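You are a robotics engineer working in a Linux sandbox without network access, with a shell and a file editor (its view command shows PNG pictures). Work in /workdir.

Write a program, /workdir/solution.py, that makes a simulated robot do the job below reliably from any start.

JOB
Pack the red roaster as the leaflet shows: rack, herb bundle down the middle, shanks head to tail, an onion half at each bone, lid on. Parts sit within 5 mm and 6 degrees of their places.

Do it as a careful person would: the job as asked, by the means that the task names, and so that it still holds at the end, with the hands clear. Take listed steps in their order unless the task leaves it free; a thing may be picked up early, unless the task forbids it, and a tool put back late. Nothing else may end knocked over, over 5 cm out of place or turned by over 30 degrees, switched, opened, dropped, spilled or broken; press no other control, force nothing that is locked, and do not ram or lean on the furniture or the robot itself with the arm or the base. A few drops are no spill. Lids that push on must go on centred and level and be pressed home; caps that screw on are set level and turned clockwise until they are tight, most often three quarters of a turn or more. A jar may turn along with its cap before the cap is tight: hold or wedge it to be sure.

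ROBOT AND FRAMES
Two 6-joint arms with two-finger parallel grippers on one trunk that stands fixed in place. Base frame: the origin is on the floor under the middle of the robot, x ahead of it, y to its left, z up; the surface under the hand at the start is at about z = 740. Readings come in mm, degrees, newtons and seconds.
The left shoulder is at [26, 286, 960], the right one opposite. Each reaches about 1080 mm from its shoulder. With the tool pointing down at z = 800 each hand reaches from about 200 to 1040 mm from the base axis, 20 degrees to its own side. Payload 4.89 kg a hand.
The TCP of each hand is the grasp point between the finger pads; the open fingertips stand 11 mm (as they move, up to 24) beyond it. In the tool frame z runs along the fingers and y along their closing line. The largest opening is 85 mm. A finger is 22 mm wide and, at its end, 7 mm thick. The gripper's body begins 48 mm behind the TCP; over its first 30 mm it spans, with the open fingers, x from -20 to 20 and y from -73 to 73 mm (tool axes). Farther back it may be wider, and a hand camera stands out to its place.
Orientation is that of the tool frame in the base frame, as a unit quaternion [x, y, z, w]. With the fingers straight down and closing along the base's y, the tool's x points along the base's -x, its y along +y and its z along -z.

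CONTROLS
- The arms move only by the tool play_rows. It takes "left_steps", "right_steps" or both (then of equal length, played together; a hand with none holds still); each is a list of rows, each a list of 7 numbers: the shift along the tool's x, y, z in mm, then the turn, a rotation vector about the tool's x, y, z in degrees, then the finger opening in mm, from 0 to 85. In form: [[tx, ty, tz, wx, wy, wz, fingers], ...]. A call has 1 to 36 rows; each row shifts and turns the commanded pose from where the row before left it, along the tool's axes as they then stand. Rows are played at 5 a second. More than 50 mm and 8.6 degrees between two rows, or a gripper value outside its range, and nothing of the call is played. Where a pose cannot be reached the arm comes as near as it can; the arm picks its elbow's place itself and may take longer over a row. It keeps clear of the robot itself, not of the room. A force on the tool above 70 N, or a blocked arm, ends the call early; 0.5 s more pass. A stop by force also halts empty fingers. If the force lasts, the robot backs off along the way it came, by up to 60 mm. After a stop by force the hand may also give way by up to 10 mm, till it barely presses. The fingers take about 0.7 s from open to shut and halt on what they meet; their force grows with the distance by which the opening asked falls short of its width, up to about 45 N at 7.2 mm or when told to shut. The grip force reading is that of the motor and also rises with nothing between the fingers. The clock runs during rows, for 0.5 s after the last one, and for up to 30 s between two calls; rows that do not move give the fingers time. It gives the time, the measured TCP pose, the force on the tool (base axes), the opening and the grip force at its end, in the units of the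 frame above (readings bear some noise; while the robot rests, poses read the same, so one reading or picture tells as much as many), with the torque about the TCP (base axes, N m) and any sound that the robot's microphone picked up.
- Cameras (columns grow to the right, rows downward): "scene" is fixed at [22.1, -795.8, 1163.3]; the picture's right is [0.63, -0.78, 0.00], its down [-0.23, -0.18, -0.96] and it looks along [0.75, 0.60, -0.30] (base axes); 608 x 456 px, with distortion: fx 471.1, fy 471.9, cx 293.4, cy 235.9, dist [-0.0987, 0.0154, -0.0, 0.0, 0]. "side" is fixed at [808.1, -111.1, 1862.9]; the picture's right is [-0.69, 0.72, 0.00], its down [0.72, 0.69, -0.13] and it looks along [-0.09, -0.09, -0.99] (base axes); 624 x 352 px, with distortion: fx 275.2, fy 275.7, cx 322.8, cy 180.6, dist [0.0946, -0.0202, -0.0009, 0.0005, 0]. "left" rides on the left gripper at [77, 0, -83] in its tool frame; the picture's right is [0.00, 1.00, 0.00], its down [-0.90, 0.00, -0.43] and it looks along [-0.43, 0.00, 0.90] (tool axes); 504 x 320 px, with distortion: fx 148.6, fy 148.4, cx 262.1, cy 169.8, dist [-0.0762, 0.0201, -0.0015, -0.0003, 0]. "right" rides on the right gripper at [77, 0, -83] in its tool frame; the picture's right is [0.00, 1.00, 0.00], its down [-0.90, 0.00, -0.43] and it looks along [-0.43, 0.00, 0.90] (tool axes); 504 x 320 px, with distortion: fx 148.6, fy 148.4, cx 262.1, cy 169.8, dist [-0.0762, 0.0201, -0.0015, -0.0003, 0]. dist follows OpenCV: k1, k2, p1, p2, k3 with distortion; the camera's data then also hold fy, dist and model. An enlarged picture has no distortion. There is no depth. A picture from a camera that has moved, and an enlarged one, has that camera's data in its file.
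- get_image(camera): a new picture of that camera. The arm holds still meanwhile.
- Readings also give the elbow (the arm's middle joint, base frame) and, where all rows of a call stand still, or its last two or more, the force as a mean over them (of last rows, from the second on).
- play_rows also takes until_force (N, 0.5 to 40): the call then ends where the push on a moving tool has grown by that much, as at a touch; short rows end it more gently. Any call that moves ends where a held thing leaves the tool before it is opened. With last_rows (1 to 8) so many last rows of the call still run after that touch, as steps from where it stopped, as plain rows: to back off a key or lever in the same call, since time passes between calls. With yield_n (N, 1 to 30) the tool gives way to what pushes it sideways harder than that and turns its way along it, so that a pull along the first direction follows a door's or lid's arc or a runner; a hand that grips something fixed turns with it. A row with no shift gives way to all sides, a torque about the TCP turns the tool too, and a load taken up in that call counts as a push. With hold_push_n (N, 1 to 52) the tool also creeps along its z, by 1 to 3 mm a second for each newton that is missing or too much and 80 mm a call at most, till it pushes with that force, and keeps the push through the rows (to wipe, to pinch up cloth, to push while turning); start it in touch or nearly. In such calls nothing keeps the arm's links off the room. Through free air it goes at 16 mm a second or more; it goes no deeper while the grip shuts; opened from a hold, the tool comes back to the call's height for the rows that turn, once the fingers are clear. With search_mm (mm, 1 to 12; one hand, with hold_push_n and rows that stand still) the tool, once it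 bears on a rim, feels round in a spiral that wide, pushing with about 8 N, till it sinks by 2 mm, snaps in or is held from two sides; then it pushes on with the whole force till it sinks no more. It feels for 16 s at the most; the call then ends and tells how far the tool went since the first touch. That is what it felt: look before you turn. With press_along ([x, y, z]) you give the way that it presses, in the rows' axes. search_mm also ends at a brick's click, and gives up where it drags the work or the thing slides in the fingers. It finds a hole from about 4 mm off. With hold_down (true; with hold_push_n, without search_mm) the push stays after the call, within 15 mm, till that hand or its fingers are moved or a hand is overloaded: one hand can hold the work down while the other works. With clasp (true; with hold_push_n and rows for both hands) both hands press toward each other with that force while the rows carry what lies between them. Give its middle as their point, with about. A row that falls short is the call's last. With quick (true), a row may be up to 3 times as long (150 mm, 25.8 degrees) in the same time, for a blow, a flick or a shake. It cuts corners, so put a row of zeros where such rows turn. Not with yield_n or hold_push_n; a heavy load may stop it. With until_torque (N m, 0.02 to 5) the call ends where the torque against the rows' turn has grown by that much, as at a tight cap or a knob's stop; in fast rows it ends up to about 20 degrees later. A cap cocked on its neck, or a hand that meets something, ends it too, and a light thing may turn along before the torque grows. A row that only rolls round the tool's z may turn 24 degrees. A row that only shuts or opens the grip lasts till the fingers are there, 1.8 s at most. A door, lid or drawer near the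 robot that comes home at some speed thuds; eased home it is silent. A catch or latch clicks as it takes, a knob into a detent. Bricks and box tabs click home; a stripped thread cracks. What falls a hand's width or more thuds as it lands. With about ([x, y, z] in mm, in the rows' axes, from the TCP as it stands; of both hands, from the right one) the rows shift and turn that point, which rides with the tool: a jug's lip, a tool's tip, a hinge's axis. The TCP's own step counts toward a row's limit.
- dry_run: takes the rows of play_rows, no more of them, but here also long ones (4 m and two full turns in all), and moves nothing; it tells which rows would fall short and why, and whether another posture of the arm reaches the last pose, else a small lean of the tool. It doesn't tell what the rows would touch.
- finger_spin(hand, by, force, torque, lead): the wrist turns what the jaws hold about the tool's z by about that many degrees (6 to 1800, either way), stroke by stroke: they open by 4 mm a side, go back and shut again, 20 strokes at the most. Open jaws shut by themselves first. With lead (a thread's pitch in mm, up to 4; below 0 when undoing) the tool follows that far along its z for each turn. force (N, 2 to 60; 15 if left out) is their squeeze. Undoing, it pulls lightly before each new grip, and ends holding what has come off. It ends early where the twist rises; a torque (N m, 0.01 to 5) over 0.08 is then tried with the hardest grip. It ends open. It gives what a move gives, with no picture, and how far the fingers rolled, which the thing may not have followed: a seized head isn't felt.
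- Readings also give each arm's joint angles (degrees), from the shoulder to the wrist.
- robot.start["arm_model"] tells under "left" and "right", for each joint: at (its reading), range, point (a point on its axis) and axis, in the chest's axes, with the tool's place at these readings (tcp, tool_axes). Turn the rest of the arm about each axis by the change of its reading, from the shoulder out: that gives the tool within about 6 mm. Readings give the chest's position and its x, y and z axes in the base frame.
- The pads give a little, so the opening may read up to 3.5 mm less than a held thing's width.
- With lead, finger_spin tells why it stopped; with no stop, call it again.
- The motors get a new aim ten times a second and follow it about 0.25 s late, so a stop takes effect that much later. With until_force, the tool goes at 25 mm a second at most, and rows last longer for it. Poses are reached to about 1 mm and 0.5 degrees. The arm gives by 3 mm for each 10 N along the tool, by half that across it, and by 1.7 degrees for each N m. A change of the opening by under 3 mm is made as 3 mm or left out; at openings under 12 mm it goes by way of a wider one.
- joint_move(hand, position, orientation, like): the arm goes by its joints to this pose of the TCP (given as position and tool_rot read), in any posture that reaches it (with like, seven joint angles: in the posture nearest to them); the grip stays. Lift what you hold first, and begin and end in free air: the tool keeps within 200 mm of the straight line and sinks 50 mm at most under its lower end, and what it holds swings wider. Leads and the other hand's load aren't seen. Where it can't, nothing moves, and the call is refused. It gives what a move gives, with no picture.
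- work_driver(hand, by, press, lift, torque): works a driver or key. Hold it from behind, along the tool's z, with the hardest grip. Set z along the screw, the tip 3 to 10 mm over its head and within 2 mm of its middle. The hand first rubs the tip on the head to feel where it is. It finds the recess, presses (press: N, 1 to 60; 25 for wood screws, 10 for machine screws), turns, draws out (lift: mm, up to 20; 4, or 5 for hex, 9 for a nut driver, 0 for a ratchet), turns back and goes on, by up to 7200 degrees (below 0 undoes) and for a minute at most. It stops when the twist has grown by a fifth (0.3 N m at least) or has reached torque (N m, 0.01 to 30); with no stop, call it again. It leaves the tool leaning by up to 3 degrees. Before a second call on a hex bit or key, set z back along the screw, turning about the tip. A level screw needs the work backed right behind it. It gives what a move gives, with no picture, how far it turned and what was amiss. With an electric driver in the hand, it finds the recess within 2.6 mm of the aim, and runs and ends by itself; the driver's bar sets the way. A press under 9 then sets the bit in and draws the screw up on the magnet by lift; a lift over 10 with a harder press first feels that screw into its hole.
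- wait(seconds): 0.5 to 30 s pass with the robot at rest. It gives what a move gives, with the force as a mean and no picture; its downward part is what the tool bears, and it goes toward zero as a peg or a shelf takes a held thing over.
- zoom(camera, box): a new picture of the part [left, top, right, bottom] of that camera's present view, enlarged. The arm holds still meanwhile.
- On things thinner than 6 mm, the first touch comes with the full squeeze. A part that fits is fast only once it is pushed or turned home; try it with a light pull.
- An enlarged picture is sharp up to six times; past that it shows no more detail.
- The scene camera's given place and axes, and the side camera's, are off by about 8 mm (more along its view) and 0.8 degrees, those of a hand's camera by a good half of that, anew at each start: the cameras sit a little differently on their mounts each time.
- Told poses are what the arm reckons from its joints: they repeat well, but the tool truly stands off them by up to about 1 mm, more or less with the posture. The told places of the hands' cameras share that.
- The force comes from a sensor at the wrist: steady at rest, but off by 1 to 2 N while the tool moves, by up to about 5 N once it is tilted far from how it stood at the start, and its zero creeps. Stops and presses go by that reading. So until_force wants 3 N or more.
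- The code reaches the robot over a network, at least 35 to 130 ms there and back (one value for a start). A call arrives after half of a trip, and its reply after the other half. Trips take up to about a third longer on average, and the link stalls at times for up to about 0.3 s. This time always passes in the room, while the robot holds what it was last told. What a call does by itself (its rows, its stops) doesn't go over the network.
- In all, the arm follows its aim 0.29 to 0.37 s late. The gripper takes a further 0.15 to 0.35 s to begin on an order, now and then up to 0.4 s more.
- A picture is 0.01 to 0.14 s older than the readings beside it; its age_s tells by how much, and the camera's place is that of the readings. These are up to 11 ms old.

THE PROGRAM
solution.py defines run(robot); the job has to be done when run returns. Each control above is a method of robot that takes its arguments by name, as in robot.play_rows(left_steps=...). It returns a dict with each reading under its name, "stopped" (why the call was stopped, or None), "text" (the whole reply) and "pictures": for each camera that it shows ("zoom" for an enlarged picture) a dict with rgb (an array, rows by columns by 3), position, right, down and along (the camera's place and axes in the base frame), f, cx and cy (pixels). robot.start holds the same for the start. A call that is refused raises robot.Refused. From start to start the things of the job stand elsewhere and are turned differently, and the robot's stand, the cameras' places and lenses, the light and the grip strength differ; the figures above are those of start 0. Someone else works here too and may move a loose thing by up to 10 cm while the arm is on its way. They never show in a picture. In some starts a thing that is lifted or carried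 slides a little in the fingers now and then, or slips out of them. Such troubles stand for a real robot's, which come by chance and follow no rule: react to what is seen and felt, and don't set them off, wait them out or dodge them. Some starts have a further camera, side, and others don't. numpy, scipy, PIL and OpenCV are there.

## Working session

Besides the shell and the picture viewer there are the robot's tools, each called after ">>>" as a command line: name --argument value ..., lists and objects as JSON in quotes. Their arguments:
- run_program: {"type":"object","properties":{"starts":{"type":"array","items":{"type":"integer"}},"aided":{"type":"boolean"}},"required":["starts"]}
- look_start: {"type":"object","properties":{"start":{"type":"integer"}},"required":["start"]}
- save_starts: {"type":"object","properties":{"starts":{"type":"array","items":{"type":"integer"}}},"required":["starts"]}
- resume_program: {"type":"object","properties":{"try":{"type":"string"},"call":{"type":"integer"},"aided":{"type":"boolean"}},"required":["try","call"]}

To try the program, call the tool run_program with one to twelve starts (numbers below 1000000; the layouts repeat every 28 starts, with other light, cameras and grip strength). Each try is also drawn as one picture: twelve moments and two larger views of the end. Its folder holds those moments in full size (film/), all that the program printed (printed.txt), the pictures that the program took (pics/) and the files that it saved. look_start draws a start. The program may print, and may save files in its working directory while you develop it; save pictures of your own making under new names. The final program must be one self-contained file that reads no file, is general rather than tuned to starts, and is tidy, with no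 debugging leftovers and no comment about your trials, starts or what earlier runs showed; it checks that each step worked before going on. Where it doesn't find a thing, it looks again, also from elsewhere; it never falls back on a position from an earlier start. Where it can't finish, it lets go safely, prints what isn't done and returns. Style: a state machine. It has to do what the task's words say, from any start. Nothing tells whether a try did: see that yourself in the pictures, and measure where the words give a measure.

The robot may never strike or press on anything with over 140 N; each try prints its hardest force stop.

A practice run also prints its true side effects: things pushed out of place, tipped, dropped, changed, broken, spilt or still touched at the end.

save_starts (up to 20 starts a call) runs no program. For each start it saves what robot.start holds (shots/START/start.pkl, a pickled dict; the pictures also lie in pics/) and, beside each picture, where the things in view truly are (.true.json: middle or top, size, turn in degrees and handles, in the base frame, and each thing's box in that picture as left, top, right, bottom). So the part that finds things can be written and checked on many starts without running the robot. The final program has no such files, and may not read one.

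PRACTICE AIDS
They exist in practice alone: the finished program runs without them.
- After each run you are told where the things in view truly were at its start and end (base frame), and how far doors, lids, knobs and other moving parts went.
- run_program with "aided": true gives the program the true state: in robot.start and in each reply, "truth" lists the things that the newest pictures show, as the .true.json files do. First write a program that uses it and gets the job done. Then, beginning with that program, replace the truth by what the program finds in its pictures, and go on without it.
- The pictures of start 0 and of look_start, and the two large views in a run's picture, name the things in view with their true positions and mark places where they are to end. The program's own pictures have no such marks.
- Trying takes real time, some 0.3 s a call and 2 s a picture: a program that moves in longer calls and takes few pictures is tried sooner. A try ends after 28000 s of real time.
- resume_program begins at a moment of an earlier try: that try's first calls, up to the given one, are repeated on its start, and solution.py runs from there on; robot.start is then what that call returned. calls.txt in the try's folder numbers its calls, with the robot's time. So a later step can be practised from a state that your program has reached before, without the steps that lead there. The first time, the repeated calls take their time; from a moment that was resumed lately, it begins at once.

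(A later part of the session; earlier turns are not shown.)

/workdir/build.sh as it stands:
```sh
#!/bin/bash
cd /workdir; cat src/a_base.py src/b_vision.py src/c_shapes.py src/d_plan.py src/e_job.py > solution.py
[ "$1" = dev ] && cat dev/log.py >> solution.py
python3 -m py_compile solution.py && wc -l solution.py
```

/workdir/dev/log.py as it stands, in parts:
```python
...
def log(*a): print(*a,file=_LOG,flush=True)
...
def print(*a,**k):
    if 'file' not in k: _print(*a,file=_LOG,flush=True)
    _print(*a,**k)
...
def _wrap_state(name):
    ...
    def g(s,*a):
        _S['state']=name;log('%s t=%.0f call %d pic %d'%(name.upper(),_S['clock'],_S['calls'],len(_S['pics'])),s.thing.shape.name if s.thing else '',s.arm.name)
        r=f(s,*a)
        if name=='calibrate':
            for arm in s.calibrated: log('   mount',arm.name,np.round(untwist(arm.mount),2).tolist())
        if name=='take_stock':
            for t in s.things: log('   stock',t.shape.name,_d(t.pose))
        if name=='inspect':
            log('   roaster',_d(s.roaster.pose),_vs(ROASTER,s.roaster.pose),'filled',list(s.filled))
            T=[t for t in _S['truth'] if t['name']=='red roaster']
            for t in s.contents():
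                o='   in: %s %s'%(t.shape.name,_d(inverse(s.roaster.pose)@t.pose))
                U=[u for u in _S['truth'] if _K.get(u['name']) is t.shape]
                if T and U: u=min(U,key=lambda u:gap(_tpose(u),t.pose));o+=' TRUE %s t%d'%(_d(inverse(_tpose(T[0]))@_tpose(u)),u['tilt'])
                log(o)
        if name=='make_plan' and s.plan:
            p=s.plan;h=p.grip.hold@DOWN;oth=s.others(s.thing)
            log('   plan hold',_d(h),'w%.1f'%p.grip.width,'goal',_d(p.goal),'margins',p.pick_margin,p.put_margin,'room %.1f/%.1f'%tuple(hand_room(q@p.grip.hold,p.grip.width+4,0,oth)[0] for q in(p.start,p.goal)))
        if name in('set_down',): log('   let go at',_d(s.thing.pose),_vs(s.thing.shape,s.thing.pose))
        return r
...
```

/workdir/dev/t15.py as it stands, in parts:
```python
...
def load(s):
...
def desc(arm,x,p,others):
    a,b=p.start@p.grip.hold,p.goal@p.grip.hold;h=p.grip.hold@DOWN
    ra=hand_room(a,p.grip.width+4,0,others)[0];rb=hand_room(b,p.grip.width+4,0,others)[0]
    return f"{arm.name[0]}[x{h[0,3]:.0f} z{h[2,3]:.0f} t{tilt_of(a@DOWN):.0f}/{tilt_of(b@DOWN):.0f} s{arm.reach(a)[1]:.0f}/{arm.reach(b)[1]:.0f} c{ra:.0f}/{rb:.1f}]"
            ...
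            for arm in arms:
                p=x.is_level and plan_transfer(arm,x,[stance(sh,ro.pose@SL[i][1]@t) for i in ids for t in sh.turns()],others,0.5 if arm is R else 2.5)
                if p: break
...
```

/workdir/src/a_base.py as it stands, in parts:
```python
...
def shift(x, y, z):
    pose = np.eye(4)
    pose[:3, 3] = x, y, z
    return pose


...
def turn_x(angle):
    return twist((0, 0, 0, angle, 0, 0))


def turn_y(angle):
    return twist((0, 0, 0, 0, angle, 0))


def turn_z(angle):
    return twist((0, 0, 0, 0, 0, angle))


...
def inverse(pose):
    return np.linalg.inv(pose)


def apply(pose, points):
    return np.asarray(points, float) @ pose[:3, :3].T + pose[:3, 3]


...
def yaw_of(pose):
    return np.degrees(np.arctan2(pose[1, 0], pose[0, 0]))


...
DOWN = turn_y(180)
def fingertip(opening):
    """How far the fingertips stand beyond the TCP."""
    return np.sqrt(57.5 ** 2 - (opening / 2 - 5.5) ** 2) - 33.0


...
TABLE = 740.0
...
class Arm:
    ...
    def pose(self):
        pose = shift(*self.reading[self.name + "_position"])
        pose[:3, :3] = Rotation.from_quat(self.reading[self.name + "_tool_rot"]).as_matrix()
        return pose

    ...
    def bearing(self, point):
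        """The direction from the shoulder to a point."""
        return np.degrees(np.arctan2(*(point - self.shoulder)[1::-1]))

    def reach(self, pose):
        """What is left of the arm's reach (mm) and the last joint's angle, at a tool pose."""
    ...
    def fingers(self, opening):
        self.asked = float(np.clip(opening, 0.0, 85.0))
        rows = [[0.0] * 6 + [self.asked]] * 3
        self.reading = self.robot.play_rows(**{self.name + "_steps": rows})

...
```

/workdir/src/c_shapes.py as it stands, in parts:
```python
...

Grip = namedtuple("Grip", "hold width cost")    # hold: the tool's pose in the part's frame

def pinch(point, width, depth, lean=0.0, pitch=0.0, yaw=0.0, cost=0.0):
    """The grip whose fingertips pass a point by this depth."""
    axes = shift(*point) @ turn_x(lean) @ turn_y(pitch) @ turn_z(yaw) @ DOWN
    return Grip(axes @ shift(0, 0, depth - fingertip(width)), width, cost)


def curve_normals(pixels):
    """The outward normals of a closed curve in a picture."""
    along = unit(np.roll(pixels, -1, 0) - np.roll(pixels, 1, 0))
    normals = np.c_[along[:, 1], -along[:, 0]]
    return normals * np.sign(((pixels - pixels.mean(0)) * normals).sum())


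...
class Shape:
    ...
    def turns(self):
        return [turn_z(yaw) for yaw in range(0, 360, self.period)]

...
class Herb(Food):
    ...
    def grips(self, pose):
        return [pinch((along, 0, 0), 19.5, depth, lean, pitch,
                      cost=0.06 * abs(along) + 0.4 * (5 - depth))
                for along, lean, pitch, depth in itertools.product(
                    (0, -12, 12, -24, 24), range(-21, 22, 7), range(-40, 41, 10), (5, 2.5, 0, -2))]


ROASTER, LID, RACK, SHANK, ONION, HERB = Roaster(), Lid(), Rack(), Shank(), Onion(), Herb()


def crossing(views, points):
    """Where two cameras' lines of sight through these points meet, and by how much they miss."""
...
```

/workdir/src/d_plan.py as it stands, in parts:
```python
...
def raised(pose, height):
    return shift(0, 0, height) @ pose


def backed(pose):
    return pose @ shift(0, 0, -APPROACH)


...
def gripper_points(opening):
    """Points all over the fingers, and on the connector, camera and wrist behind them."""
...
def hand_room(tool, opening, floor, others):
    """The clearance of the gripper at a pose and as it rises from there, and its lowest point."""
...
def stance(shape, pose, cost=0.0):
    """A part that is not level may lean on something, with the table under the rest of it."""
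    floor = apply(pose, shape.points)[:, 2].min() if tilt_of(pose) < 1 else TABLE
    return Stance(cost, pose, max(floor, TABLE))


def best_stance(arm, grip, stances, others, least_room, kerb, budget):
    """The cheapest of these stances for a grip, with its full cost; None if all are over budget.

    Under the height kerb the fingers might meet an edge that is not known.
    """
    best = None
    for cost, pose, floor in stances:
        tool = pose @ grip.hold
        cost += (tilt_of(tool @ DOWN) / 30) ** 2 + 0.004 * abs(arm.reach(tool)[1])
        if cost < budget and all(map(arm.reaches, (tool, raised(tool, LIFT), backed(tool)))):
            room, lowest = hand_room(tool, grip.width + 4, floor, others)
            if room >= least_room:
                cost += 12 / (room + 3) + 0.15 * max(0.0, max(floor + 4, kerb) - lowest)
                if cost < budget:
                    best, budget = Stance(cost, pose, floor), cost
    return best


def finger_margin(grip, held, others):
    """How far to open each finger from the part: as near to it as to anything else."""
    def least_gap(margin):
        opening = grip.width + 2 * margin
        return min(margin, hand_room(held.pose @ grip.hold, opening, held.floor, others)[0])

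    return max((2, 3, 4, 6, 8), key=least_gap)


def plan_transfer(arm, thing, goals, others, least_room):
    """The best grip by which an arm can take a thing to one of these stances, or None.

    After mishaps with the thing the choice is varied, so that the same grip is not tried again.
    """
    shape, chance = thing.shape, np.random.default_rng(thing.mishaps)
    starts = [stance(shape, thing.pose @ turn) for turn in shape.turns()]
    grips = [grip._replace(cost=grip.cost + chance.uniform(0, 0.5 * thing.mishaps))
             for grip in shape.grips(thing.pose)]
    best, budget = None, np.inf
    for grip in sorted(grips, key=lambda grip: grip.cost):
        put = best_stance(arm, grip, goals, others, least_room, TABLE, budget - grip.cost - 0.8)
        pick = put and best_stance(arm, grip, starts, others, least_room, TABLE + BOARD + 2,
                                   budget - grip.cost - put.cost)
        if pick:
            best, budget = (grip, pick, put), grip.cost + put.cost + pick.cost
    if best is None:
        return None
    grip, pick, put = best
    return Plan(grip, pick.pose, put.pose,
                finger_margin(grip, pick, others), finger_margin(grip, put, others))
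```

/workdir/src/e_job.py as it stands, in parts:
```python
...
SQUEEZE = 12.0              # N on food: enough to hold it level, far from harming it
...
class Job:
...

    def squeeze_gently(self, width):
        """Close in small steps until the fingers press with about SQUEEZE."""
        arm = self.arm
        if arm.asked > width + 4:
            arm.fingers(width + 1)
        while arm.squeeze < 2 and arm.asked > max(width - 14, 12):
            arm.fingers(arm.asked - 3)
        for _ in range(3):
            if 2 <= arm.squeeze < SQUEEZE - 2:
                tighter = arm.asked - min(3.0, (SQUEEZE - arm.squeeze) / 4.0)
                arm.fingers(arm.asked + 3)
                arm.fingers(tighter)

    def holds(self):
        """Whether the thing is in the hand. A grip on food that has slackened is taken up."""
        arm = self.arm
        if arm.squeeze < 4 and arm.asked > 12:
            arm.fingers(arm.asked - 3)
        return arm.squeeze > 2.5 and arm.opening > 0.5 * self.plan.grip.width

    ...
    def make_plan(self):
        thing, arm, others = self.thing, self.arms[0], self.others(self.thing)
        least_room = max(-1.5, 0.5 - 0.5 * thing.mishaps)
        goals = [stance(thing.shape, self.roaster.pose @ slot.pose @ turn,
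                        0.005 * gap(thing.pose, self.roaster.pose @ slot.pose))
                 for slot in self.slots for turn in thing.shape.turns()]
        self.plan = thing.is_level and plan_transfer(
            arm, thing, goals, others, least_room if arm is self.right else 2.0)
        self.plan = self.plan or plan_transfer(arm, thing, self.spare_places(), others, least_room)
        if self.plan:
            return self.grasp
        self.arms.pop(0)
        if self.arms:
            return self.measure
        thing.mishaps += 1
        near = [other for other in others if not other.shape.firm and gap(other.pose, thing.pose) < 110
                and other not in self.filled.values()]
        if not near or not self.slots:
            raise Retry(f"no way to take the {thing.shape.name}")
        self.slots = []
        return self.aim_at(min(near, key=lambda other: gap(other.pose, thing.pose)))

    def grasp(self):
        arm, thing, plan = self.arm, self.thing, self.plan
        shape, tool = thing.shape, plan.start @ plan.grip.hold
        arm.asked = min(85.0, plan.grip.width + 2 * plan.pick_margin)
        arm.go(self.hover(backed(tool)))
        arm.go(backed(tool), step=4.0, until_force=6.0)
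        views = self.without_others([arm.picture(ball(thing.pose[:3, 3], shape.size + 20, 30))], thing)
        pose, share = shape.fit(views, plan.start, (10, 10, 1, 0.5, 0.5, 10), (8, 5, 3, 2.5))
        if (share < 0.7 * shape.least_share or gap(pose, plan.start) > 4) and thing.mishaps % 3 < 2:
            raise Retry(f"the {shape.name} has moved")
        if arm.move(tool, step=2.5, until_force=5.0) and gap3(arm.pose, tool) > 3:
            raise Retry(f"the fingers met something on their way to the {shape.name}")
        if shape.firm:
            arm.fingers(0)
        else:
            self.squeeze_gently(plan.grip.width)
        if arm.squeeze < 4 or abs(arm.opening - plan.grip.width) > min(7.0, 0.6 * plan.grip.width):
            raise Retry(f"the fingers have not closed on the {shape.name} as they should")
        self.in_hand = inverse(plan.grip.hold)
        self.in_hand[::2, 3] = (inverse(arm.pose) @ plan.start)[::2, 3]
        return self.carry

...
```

```bash
cd /workdir && cat > dev/t17.py <<'E'
exec(open("/workdir/dev/t15.py").read().rsplit("if __name__",1)[0])
for s in (20,4,14,15,25):
    L,R,th=load(s);x=[t for t in th if t.shape is HERB][0];fl=stance(HERB,x.pose).floor
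    print(s,x.pose[:3,3],yaw_of(x.pose),L.bearing(x.pose[:3,3]))
    for skew in (0,15,30):
      out=[]
      for al,lean,pitch,depth,t,sk in itertools.product((-12,-24,-30),range(-28,29,7),range(-50,51,10),(5,2.5,0,-2),HERB.turns(),{skew,-skew}):
        g=pinch((al,0,0),19.5,depth,lean,pitch);tool=x.pose@t@shift(al,0,0)@turn_z(sk)@shift(-al,0,0)@g.hold
        low=apply(tool,gripper_points(24))[:,2].min()
        if low>fl+1.5: out.append((round(L.reach(tool)[0]),round(L.reach(raised(tool,70))[0]),round(L.reach(backed(tool))[0]),al,lean,pitch,depth,round(low-fl,1)))
      for d in (5,2.5,0,-2): print('  ',skew,max(o for o in out if o[6]==d and o[3]==-24 and abs(o[5])<=40))
E
python3 dev/t17.py | sed 's/np.float64//g'
```

```text
20 [1075.  249.  761.] -127.99999999999997 -9.57396336713623
   0 (-67, -73, -66, -24, -7, 0, 5, (1.7))
   0 (-39, -45, -31, -24, -14, 0, 2.5, (1.9))
   0 (-13, -18, 2, -24, -21, 0, 0, (2.0))
   0 (10, 7, 33, -24, -28, 0, -2, (1.6))
   15 (-64, -71, -62, -24, -7, 0, 5, (1.7))
   15 (-34, -39, -24, -24, -14, 0, 2.5, (1.9))
   15 (0, 1, 23, -24, 0, -40, 0, (1.9))
   15 (20, 18, 47, -24, -28, 0, -2, (1.6))
   30 (-57, -64, -54, -24, 0, -10, 5, (2.2))
   30 (-23, -27, -9, -24, 0, -20, 2.5, (2.9))
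   30 (26, 28, 59, -24, 0, -40, 0, (1.9))
   30 (27, 29, 60, -24, 0, -40, -2, (3.4))
4 [1049.   70.  761.] 18.0 -19.47820817577114
   0 (-72, -78, -69, -24, 0, -10, 5, (2.2))
   0 (-40, -45, -28, -24, 0, -20, 2.5, (2.9))
   0 (5, 7, 35, -24, 0, -40, 0, (1.9))
   0 (6, 8, 35, -24, 0, -40, -2, (3.4))
   15 (-66, -72, -61, -24, 0, -10, 5, (2.2))
   15 (-28, -32, -12, -24, 0, -20, 2.5, (2.9))
   15 (27, 29, 64, -24, 0, -40, 0, (1.9))
   15 (28, 30, 65, -24, 0, -40, -2, (3.4))
   30 (-63, -69, -57, -24, 0, -10, 5, (2.2))
   30 (-21, -26, -4, -24, 0, -20, 2.5, (2.9))
   30 (40, 42, 80, -24, 0, -40, 0, (1.9))
   30 (41, 43, 82, -24, 0, -40, -2, (3.4))
14 [1033.  223.  749.] -94.00000000000001 -11.444612675587386
   0 (-34, -40, -32, -24, 7, 0, 5, (1.7))
   0 (-4, -9, 7, -24, 14, 0, 2.5, (1.9))
   0 (24, 21, 44, -24, 21, 0, 0, (2.0))
   0 (50, 48, 78, -24, 28, 0, -2, (1.6))
   15 (-35, -41, -32, -24, 7, 0, 5, (1.7))
   15 (-4, -9, 7, -24, 14, 0, 2.5, (1.9))
   15 (24, 21, 43, -24, 21, 0, 0, (2.0))
   15 (50, 48, 77, -24, 28, 0, -2, (1.6))
   30 (-37, -43, -35, -24, 7, 0, 5, (1.7))
   30 (-9, -14, 1, -24, 14, 0, 2.5, (1.9))
   30 (22, 22, 42, -24, 0, 40, 0, (1.9))
   30 (42, 40, 66, -24, 28, 0, -2, (1.6))
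15 [1021.  226.  761.] -129.00000000000003 -11.419971046232417
   0 (-17, -25, -17, -24, -7, 0, 5, (1.7))
   0 (10, 4, 18, -24, -14, 0, 2.5, (1.9))
   0 (37, 32, 52, -24, -21, 0, 0, (2.0))
   0 (61, 57, 83, -24, -28, 0, -2, (1.6))
   15 (-15, -22, -13, -24, -7, 0, 5, (1.7))
   15 (16, 10, 25, -24, -14, 0, 2.5, (1.9))
   15 (47, 47, 69, -24, 0, -40, 0, (1.9))
   15 (70, 67, 96, -24, -28, 0, -2, (1.6))
   30 (-9, -15, -5, -24, 0, -10, 5, (2.2))
   30 (25, 21, 39, -24, 0, -20, 2.5, (2.9))
   30 (74, 75, 105, -24, 0, -40, 0, (1.9))
   30 (75, 76, 106, -24, 0, -40, -2, (3.4))
25 [1022.  234.  757.] -29.000000000000004 -10.942950914367094
   0 (10, 3, 14, -24, 0, -10, 5, (2.2))
   0 (50, 45, 66, -24, 0, -20, 2.5, (2.9))
   0 (110, 112, 149, -24, 0, -40, 0, (1.9))
   0 (111, 113, 150, -24, 0, -40, -2, (3.4))
   15 (12, 6, 17, -24, 0, -10, 5, (2.2))
   15 (54, 49, 71, -24, 0, -20, 2.5, (2.9))
   15 (116, 119, 158, -24, 0, -40, 0, (1.9))
   15 (118, 120, 159, -24, 0, -40, -2, (3.4))
   30 (11, 5, 16, -24, 0, -10, 5, (2.2))
   30 (52, 47, 69, -24, 0, -20, 2.5, (2.9))
   30 (111, 114, 152, -24, 0, -40, 0, (1.9))
   30 (113, 115, 153, -24, 0, -40, -2, (3.4))
```

```bash
cd /workdir && python3 - <<'E'
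p='src/c_shapes.py';s=open(p).read()
a=s.index('Grip = namedtuple');b=s.index('def curve_normals')
s=s[:a]+'''Jaws = namedtuple("Jaws", "tool width")         # tool: its pose in the part's frame
Grip = namedtuple("Grip", "entry hold cost")    # the jaws as they meet the part, and as they hold it


def pinch(point, width, depth, lean=0.0, pitch=0.0, yaw=0.0, cost=0.0, skew=0.0):
    """The grip whose fingertips pass a point by this depth.

    With a skew the fingers meet the part at an angle, and swing it square as they close.
    """
    axes = turn_x(lean) @ turn_y(pitch) @ turn_z(yaw) @ DOWN @ shift(0, 0, depth - fingertip(width))
    return Grip(Jaws(shift(*point) @ turn_z(skew) @ axes, width + 0.5 * abs(skew)),
                Jaws(shift(*point) @ axes, width), cost)


'''+s[b:]
a=s.index('        return [pinch((along, 0, 0), 19.5');b=s.index('\n\n\nROASTER, LID')
s=s[:a]+'''        square = [pinch((along, 0, 0), 19.5, depth, lean, pitch, cost=0.06 * abs(along) + 0.5 * (5 - depth))
                  for along, lean, pitch, depth in itertools.product(
                      (0, -12, 12, -24, 24), range(-21, 22, 7), range(-40, 41, 10), (5, 2.5, 0))]
        far = [pinch((-22, 0, 0), 19.5, depth, 0, pitch, cost=4 + 0.04 * abs(skew), skew=skew)
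               for (pitch, depth), skew in itertools.product(
                   ((-30, 1), (-40, 0), (-50, -1)), (-15, 15, -30, 30, -45, 45))]
        return square + far'''+s[b:]
open(p,'w').write(s)

p='src/d_plan.py';s=open(p).read()
s=s.replace('def best_stance(arm, grip, stances','def best_stance(arm, jaws, stances').replace('for a grip, with its','for the jaws, with its')
s=s.replace('tool = pose @ grip.hold','tool = pose @ jaws.tool').replace('hand_room(tool, grip.width + 4','hand_room(tool, jaws.width + 4')
s=s.replace('def finger_margin(grip,','def finger_margin(jaws,').replace('opening = grip.width + 2','opening = jaws.width + 2').replace('held.pose @ grip.hold','held.pose @ jaws.tool')
s=s.replace('best_stance(arm, grip, goals, others, least_room, TABLE, budget - grip.cost - 0.8)','best_stance(arm, grip.hold, goals, others, least_room, TABLE, budget - grip.cost)')
s=s.replace('best_stance(arm, grip, starts,','best_stance(arm, grip.entry, starts,')
s=s.replace('finger_margin(grip, pick, others), finger_margin(grip, put, others)','finger_margin(grip.entry, pick, others), finger_margin(grip.hold, put, others)')
open(p,'w').write(s)

p='src/e_job.py';s=open(p).read()
s=s.replace('self.plan.grip.width','self.plan.grip.hold.width')
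s=s.replace('least_room = max(-1.5, 0.5 - 0.5 * thing.mishaps)','least_room = max(-1.5, 1.0 - 0.5 * thing.mishaps)')
s=s.replace('''        self.plan = thing.is_level and plan_transfer(
            arm, thing, goals, others, least_room if arm is self.right else 2.0)
''','''        self.plan = arm is self.right and thing.is_level and plan_transfer(
            arm, thing, goals, others, least_room)
''')
s=s.replace('''        shape, tool = thing.shape, plan.start @ plan.grip.hold
        arm.asked = min(85.0, plan.grip.width + 2 * plan.pick_margin)
''','''        shape, (entry, hold, _) = thing.shape, plan.grip
        tool = plan.start @ entry.tool
        arm.asked = entry.width + 2 * plan.pick_margin
''')
s=s.replace('self.squeeze_gently(plan.grip.width)','self.squeeze_gently(entry.width, hold.width)')
s=s.replace('''    def squeeze_gently(self, width):
        """Close in small steps until the fingers press with about SQUEEZE."""
        arm = self.arm
        if arm.asked > width + 4:
            arm.fingers(width + 1)
        while arm.squeeze < 2 and arm.asked > max(width - 14, 12):
''','''    def squeeze_gently(self, widest, narrowest):
        """Close in small steps until the fingers press with about SQUEEZE."""
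        arm = self.arm
        arm.fingers(widest + 1)
        while arm.squeeze < 2 and arm.asked > max(narrowest - 14, 12):
''')
s=s.replace('''        if arm.squeeze < 4 or abs(arm.opening - plan.grip.width) > min(7.0, 0.6 * plan.grip.width):
''','''        if arm.squeeze < 4 or not max(hold.width - 8, hold.width / 2) < arm.opening < entry.width + 6:
''')
s=s.replace('''        self.in_hand = inverse(plan.grip.hold)
        self.in_hand[::2, 3] = (inverse(arm.pose) @ plan.start)[::2, 3]
''','''        self.in_hand = shift(*(inverse(arm.pose) @ tool)[:3, 3] * [1, 0, 1]) @ inverse(hold.tool)
''')
open(p,'w').write(s)
for p in('dev/log.py','dev/t15.py'):
    s=open(p).read()
    s=s.replace('p.start@p.grip.hold','p.start@p.grip.entry.tool').replace('p.goal@p.grip.hold','p.goal@p.grip.hold.tool').replace('p.grip.hold@DOWN','p.grip.hold.tool@DOWN').replace('p.grip.width','p.grip.hold.width').replace('q@p.grip.hold,','q@p.grip.hold.tool,')
    s=s.replace('p=x.is_level and plan','p=arm is R and x.is_level and plan').replace('0.5 if arm is R else 2.5','1.0')
    open(p,'w').write(s)
E
./build.sh dev; python3 dev/t15.py 20 4 14 | sed -E 's/ c12\/12.0//g'
```

```text
1683 solution.py
20: R r[x-79 z40 t0/0 s-22/-2] H l[x-34 z20 t30/30 s10/20] r[x-0 z19 t0/0 s-21/-2] S r[x11 z15 t18/18 s-27/-4 c12/1.2] S l[x-22 z9 t0/0 s-84/18] r[x19 z15 t18/18 s-25/-1 c12/1.4] O l[x-2 z13 t5/5 s0/19] r[x-3 z23 t5/5 s-31/49 c12/1.7] O l[x0 z13 t0/0 s-0/18] r[x-1 z23 t11/11 s-2/47 c12/2.2] L r[x-0 z57 t0/0 s12/-2] 5s
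4: R r[x-79 z40 t0/0 s-22/-2] H l[x-34 z20 t30/30 s1/26] r[x-0 z19 t0/0 s-16/-2] S r[x15 z16 t14/14 s-22/-0 c12/2.3] S r[x15 z16 t14/14 s153/-3 c12/2.3] O l[x-2 z13 t5/5 s4/25] r[x-3 z23 t5/5 s4/47 c12/1.7] O l[x-0 z13 t0/0 s-1/24] r[x-3 z23 t5/5 s4/50 c12/1.7] L r[x-0 z57 t0/0 s18/-2] 5s
14: R r[x-79 z40 t0/0 s-13/-8] H l[x-0 z23 t21/21 s90/14] r[x-0 z19 t0/0 s-23/-7] S r[x15 z16 t14/14 s-32/-6 c12/2.3] S r[x11 z15 t18/18 s141/-11 c12/1.2] O l[x-0 z13 t0/0 s-1/20] r[x-3 z23 t5/5 s-3/42 c12/1.7] O l[x0 z13 t0/0 s3/20] r[x-3 z23 t5/5 s-3/44 c12/1.7] L r[x-0 z57 t0/0 s11/-7] 6s
```

>>> run_program --starts '[0]' --aided true

```text
start 0: the program ran to its end; ended at 1837 s after 885 calls; force stops 0; side effects: none; picture: runs/015_start0/film.png
truly, at the start (base frame, mm): red roaster middle [752.0, -324.0, 784.0], turned -88.0 degrees; roasting rack middle [750.0, -125.0, 771.0], turned -95.0 degrees; seared lamb shank middle [724.0, 101.0, 778.0], turned -1.0 degrees; red onion half middle [834.0, 146.0, 763.0], turned 82.0 degrees; seared lamb shank middle [723.0, 23.0, 778.0], turned -1.0 degrees; red onion half middle [839.0, 13.0, 766.0], turned 86.0 degrees; herb bundle middle [970.0, 122.0, 761.0], turned 180.0 degrees; red roaster lid middle [753.0, -538.0, 770.0], turned -89.0 degrees; white prep board middle [815.0, 61.0, 746.0], turned -91.0 degrees
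truly, at the end (base frame, mm): red roaster middle [752.0, -324.0, 784.0], turned -88.0 degrees; roasting rack middle [752.0, -323.0, 775.0], turned -88.0 degrees; seared lamb shank middle [781.0, -363.0, 779.0], turned -177.0 degrees; red onion half middle [681.0, -362.0, 767.0], turned -139.0 degrees; seared lamb shank middle [723.0, -284.0, 779.0], turned 1.0 degrees; red onion half middle [822.0, -284.0, 767.0], turned 117.0 degrees; herb bundle middle [751.0, -324.0, 762.0], turned -88.0 degrees; red roaster lid middle [753.0, -324.0, 850.0], turned -89.0 degrees
The roaster is packed.
```

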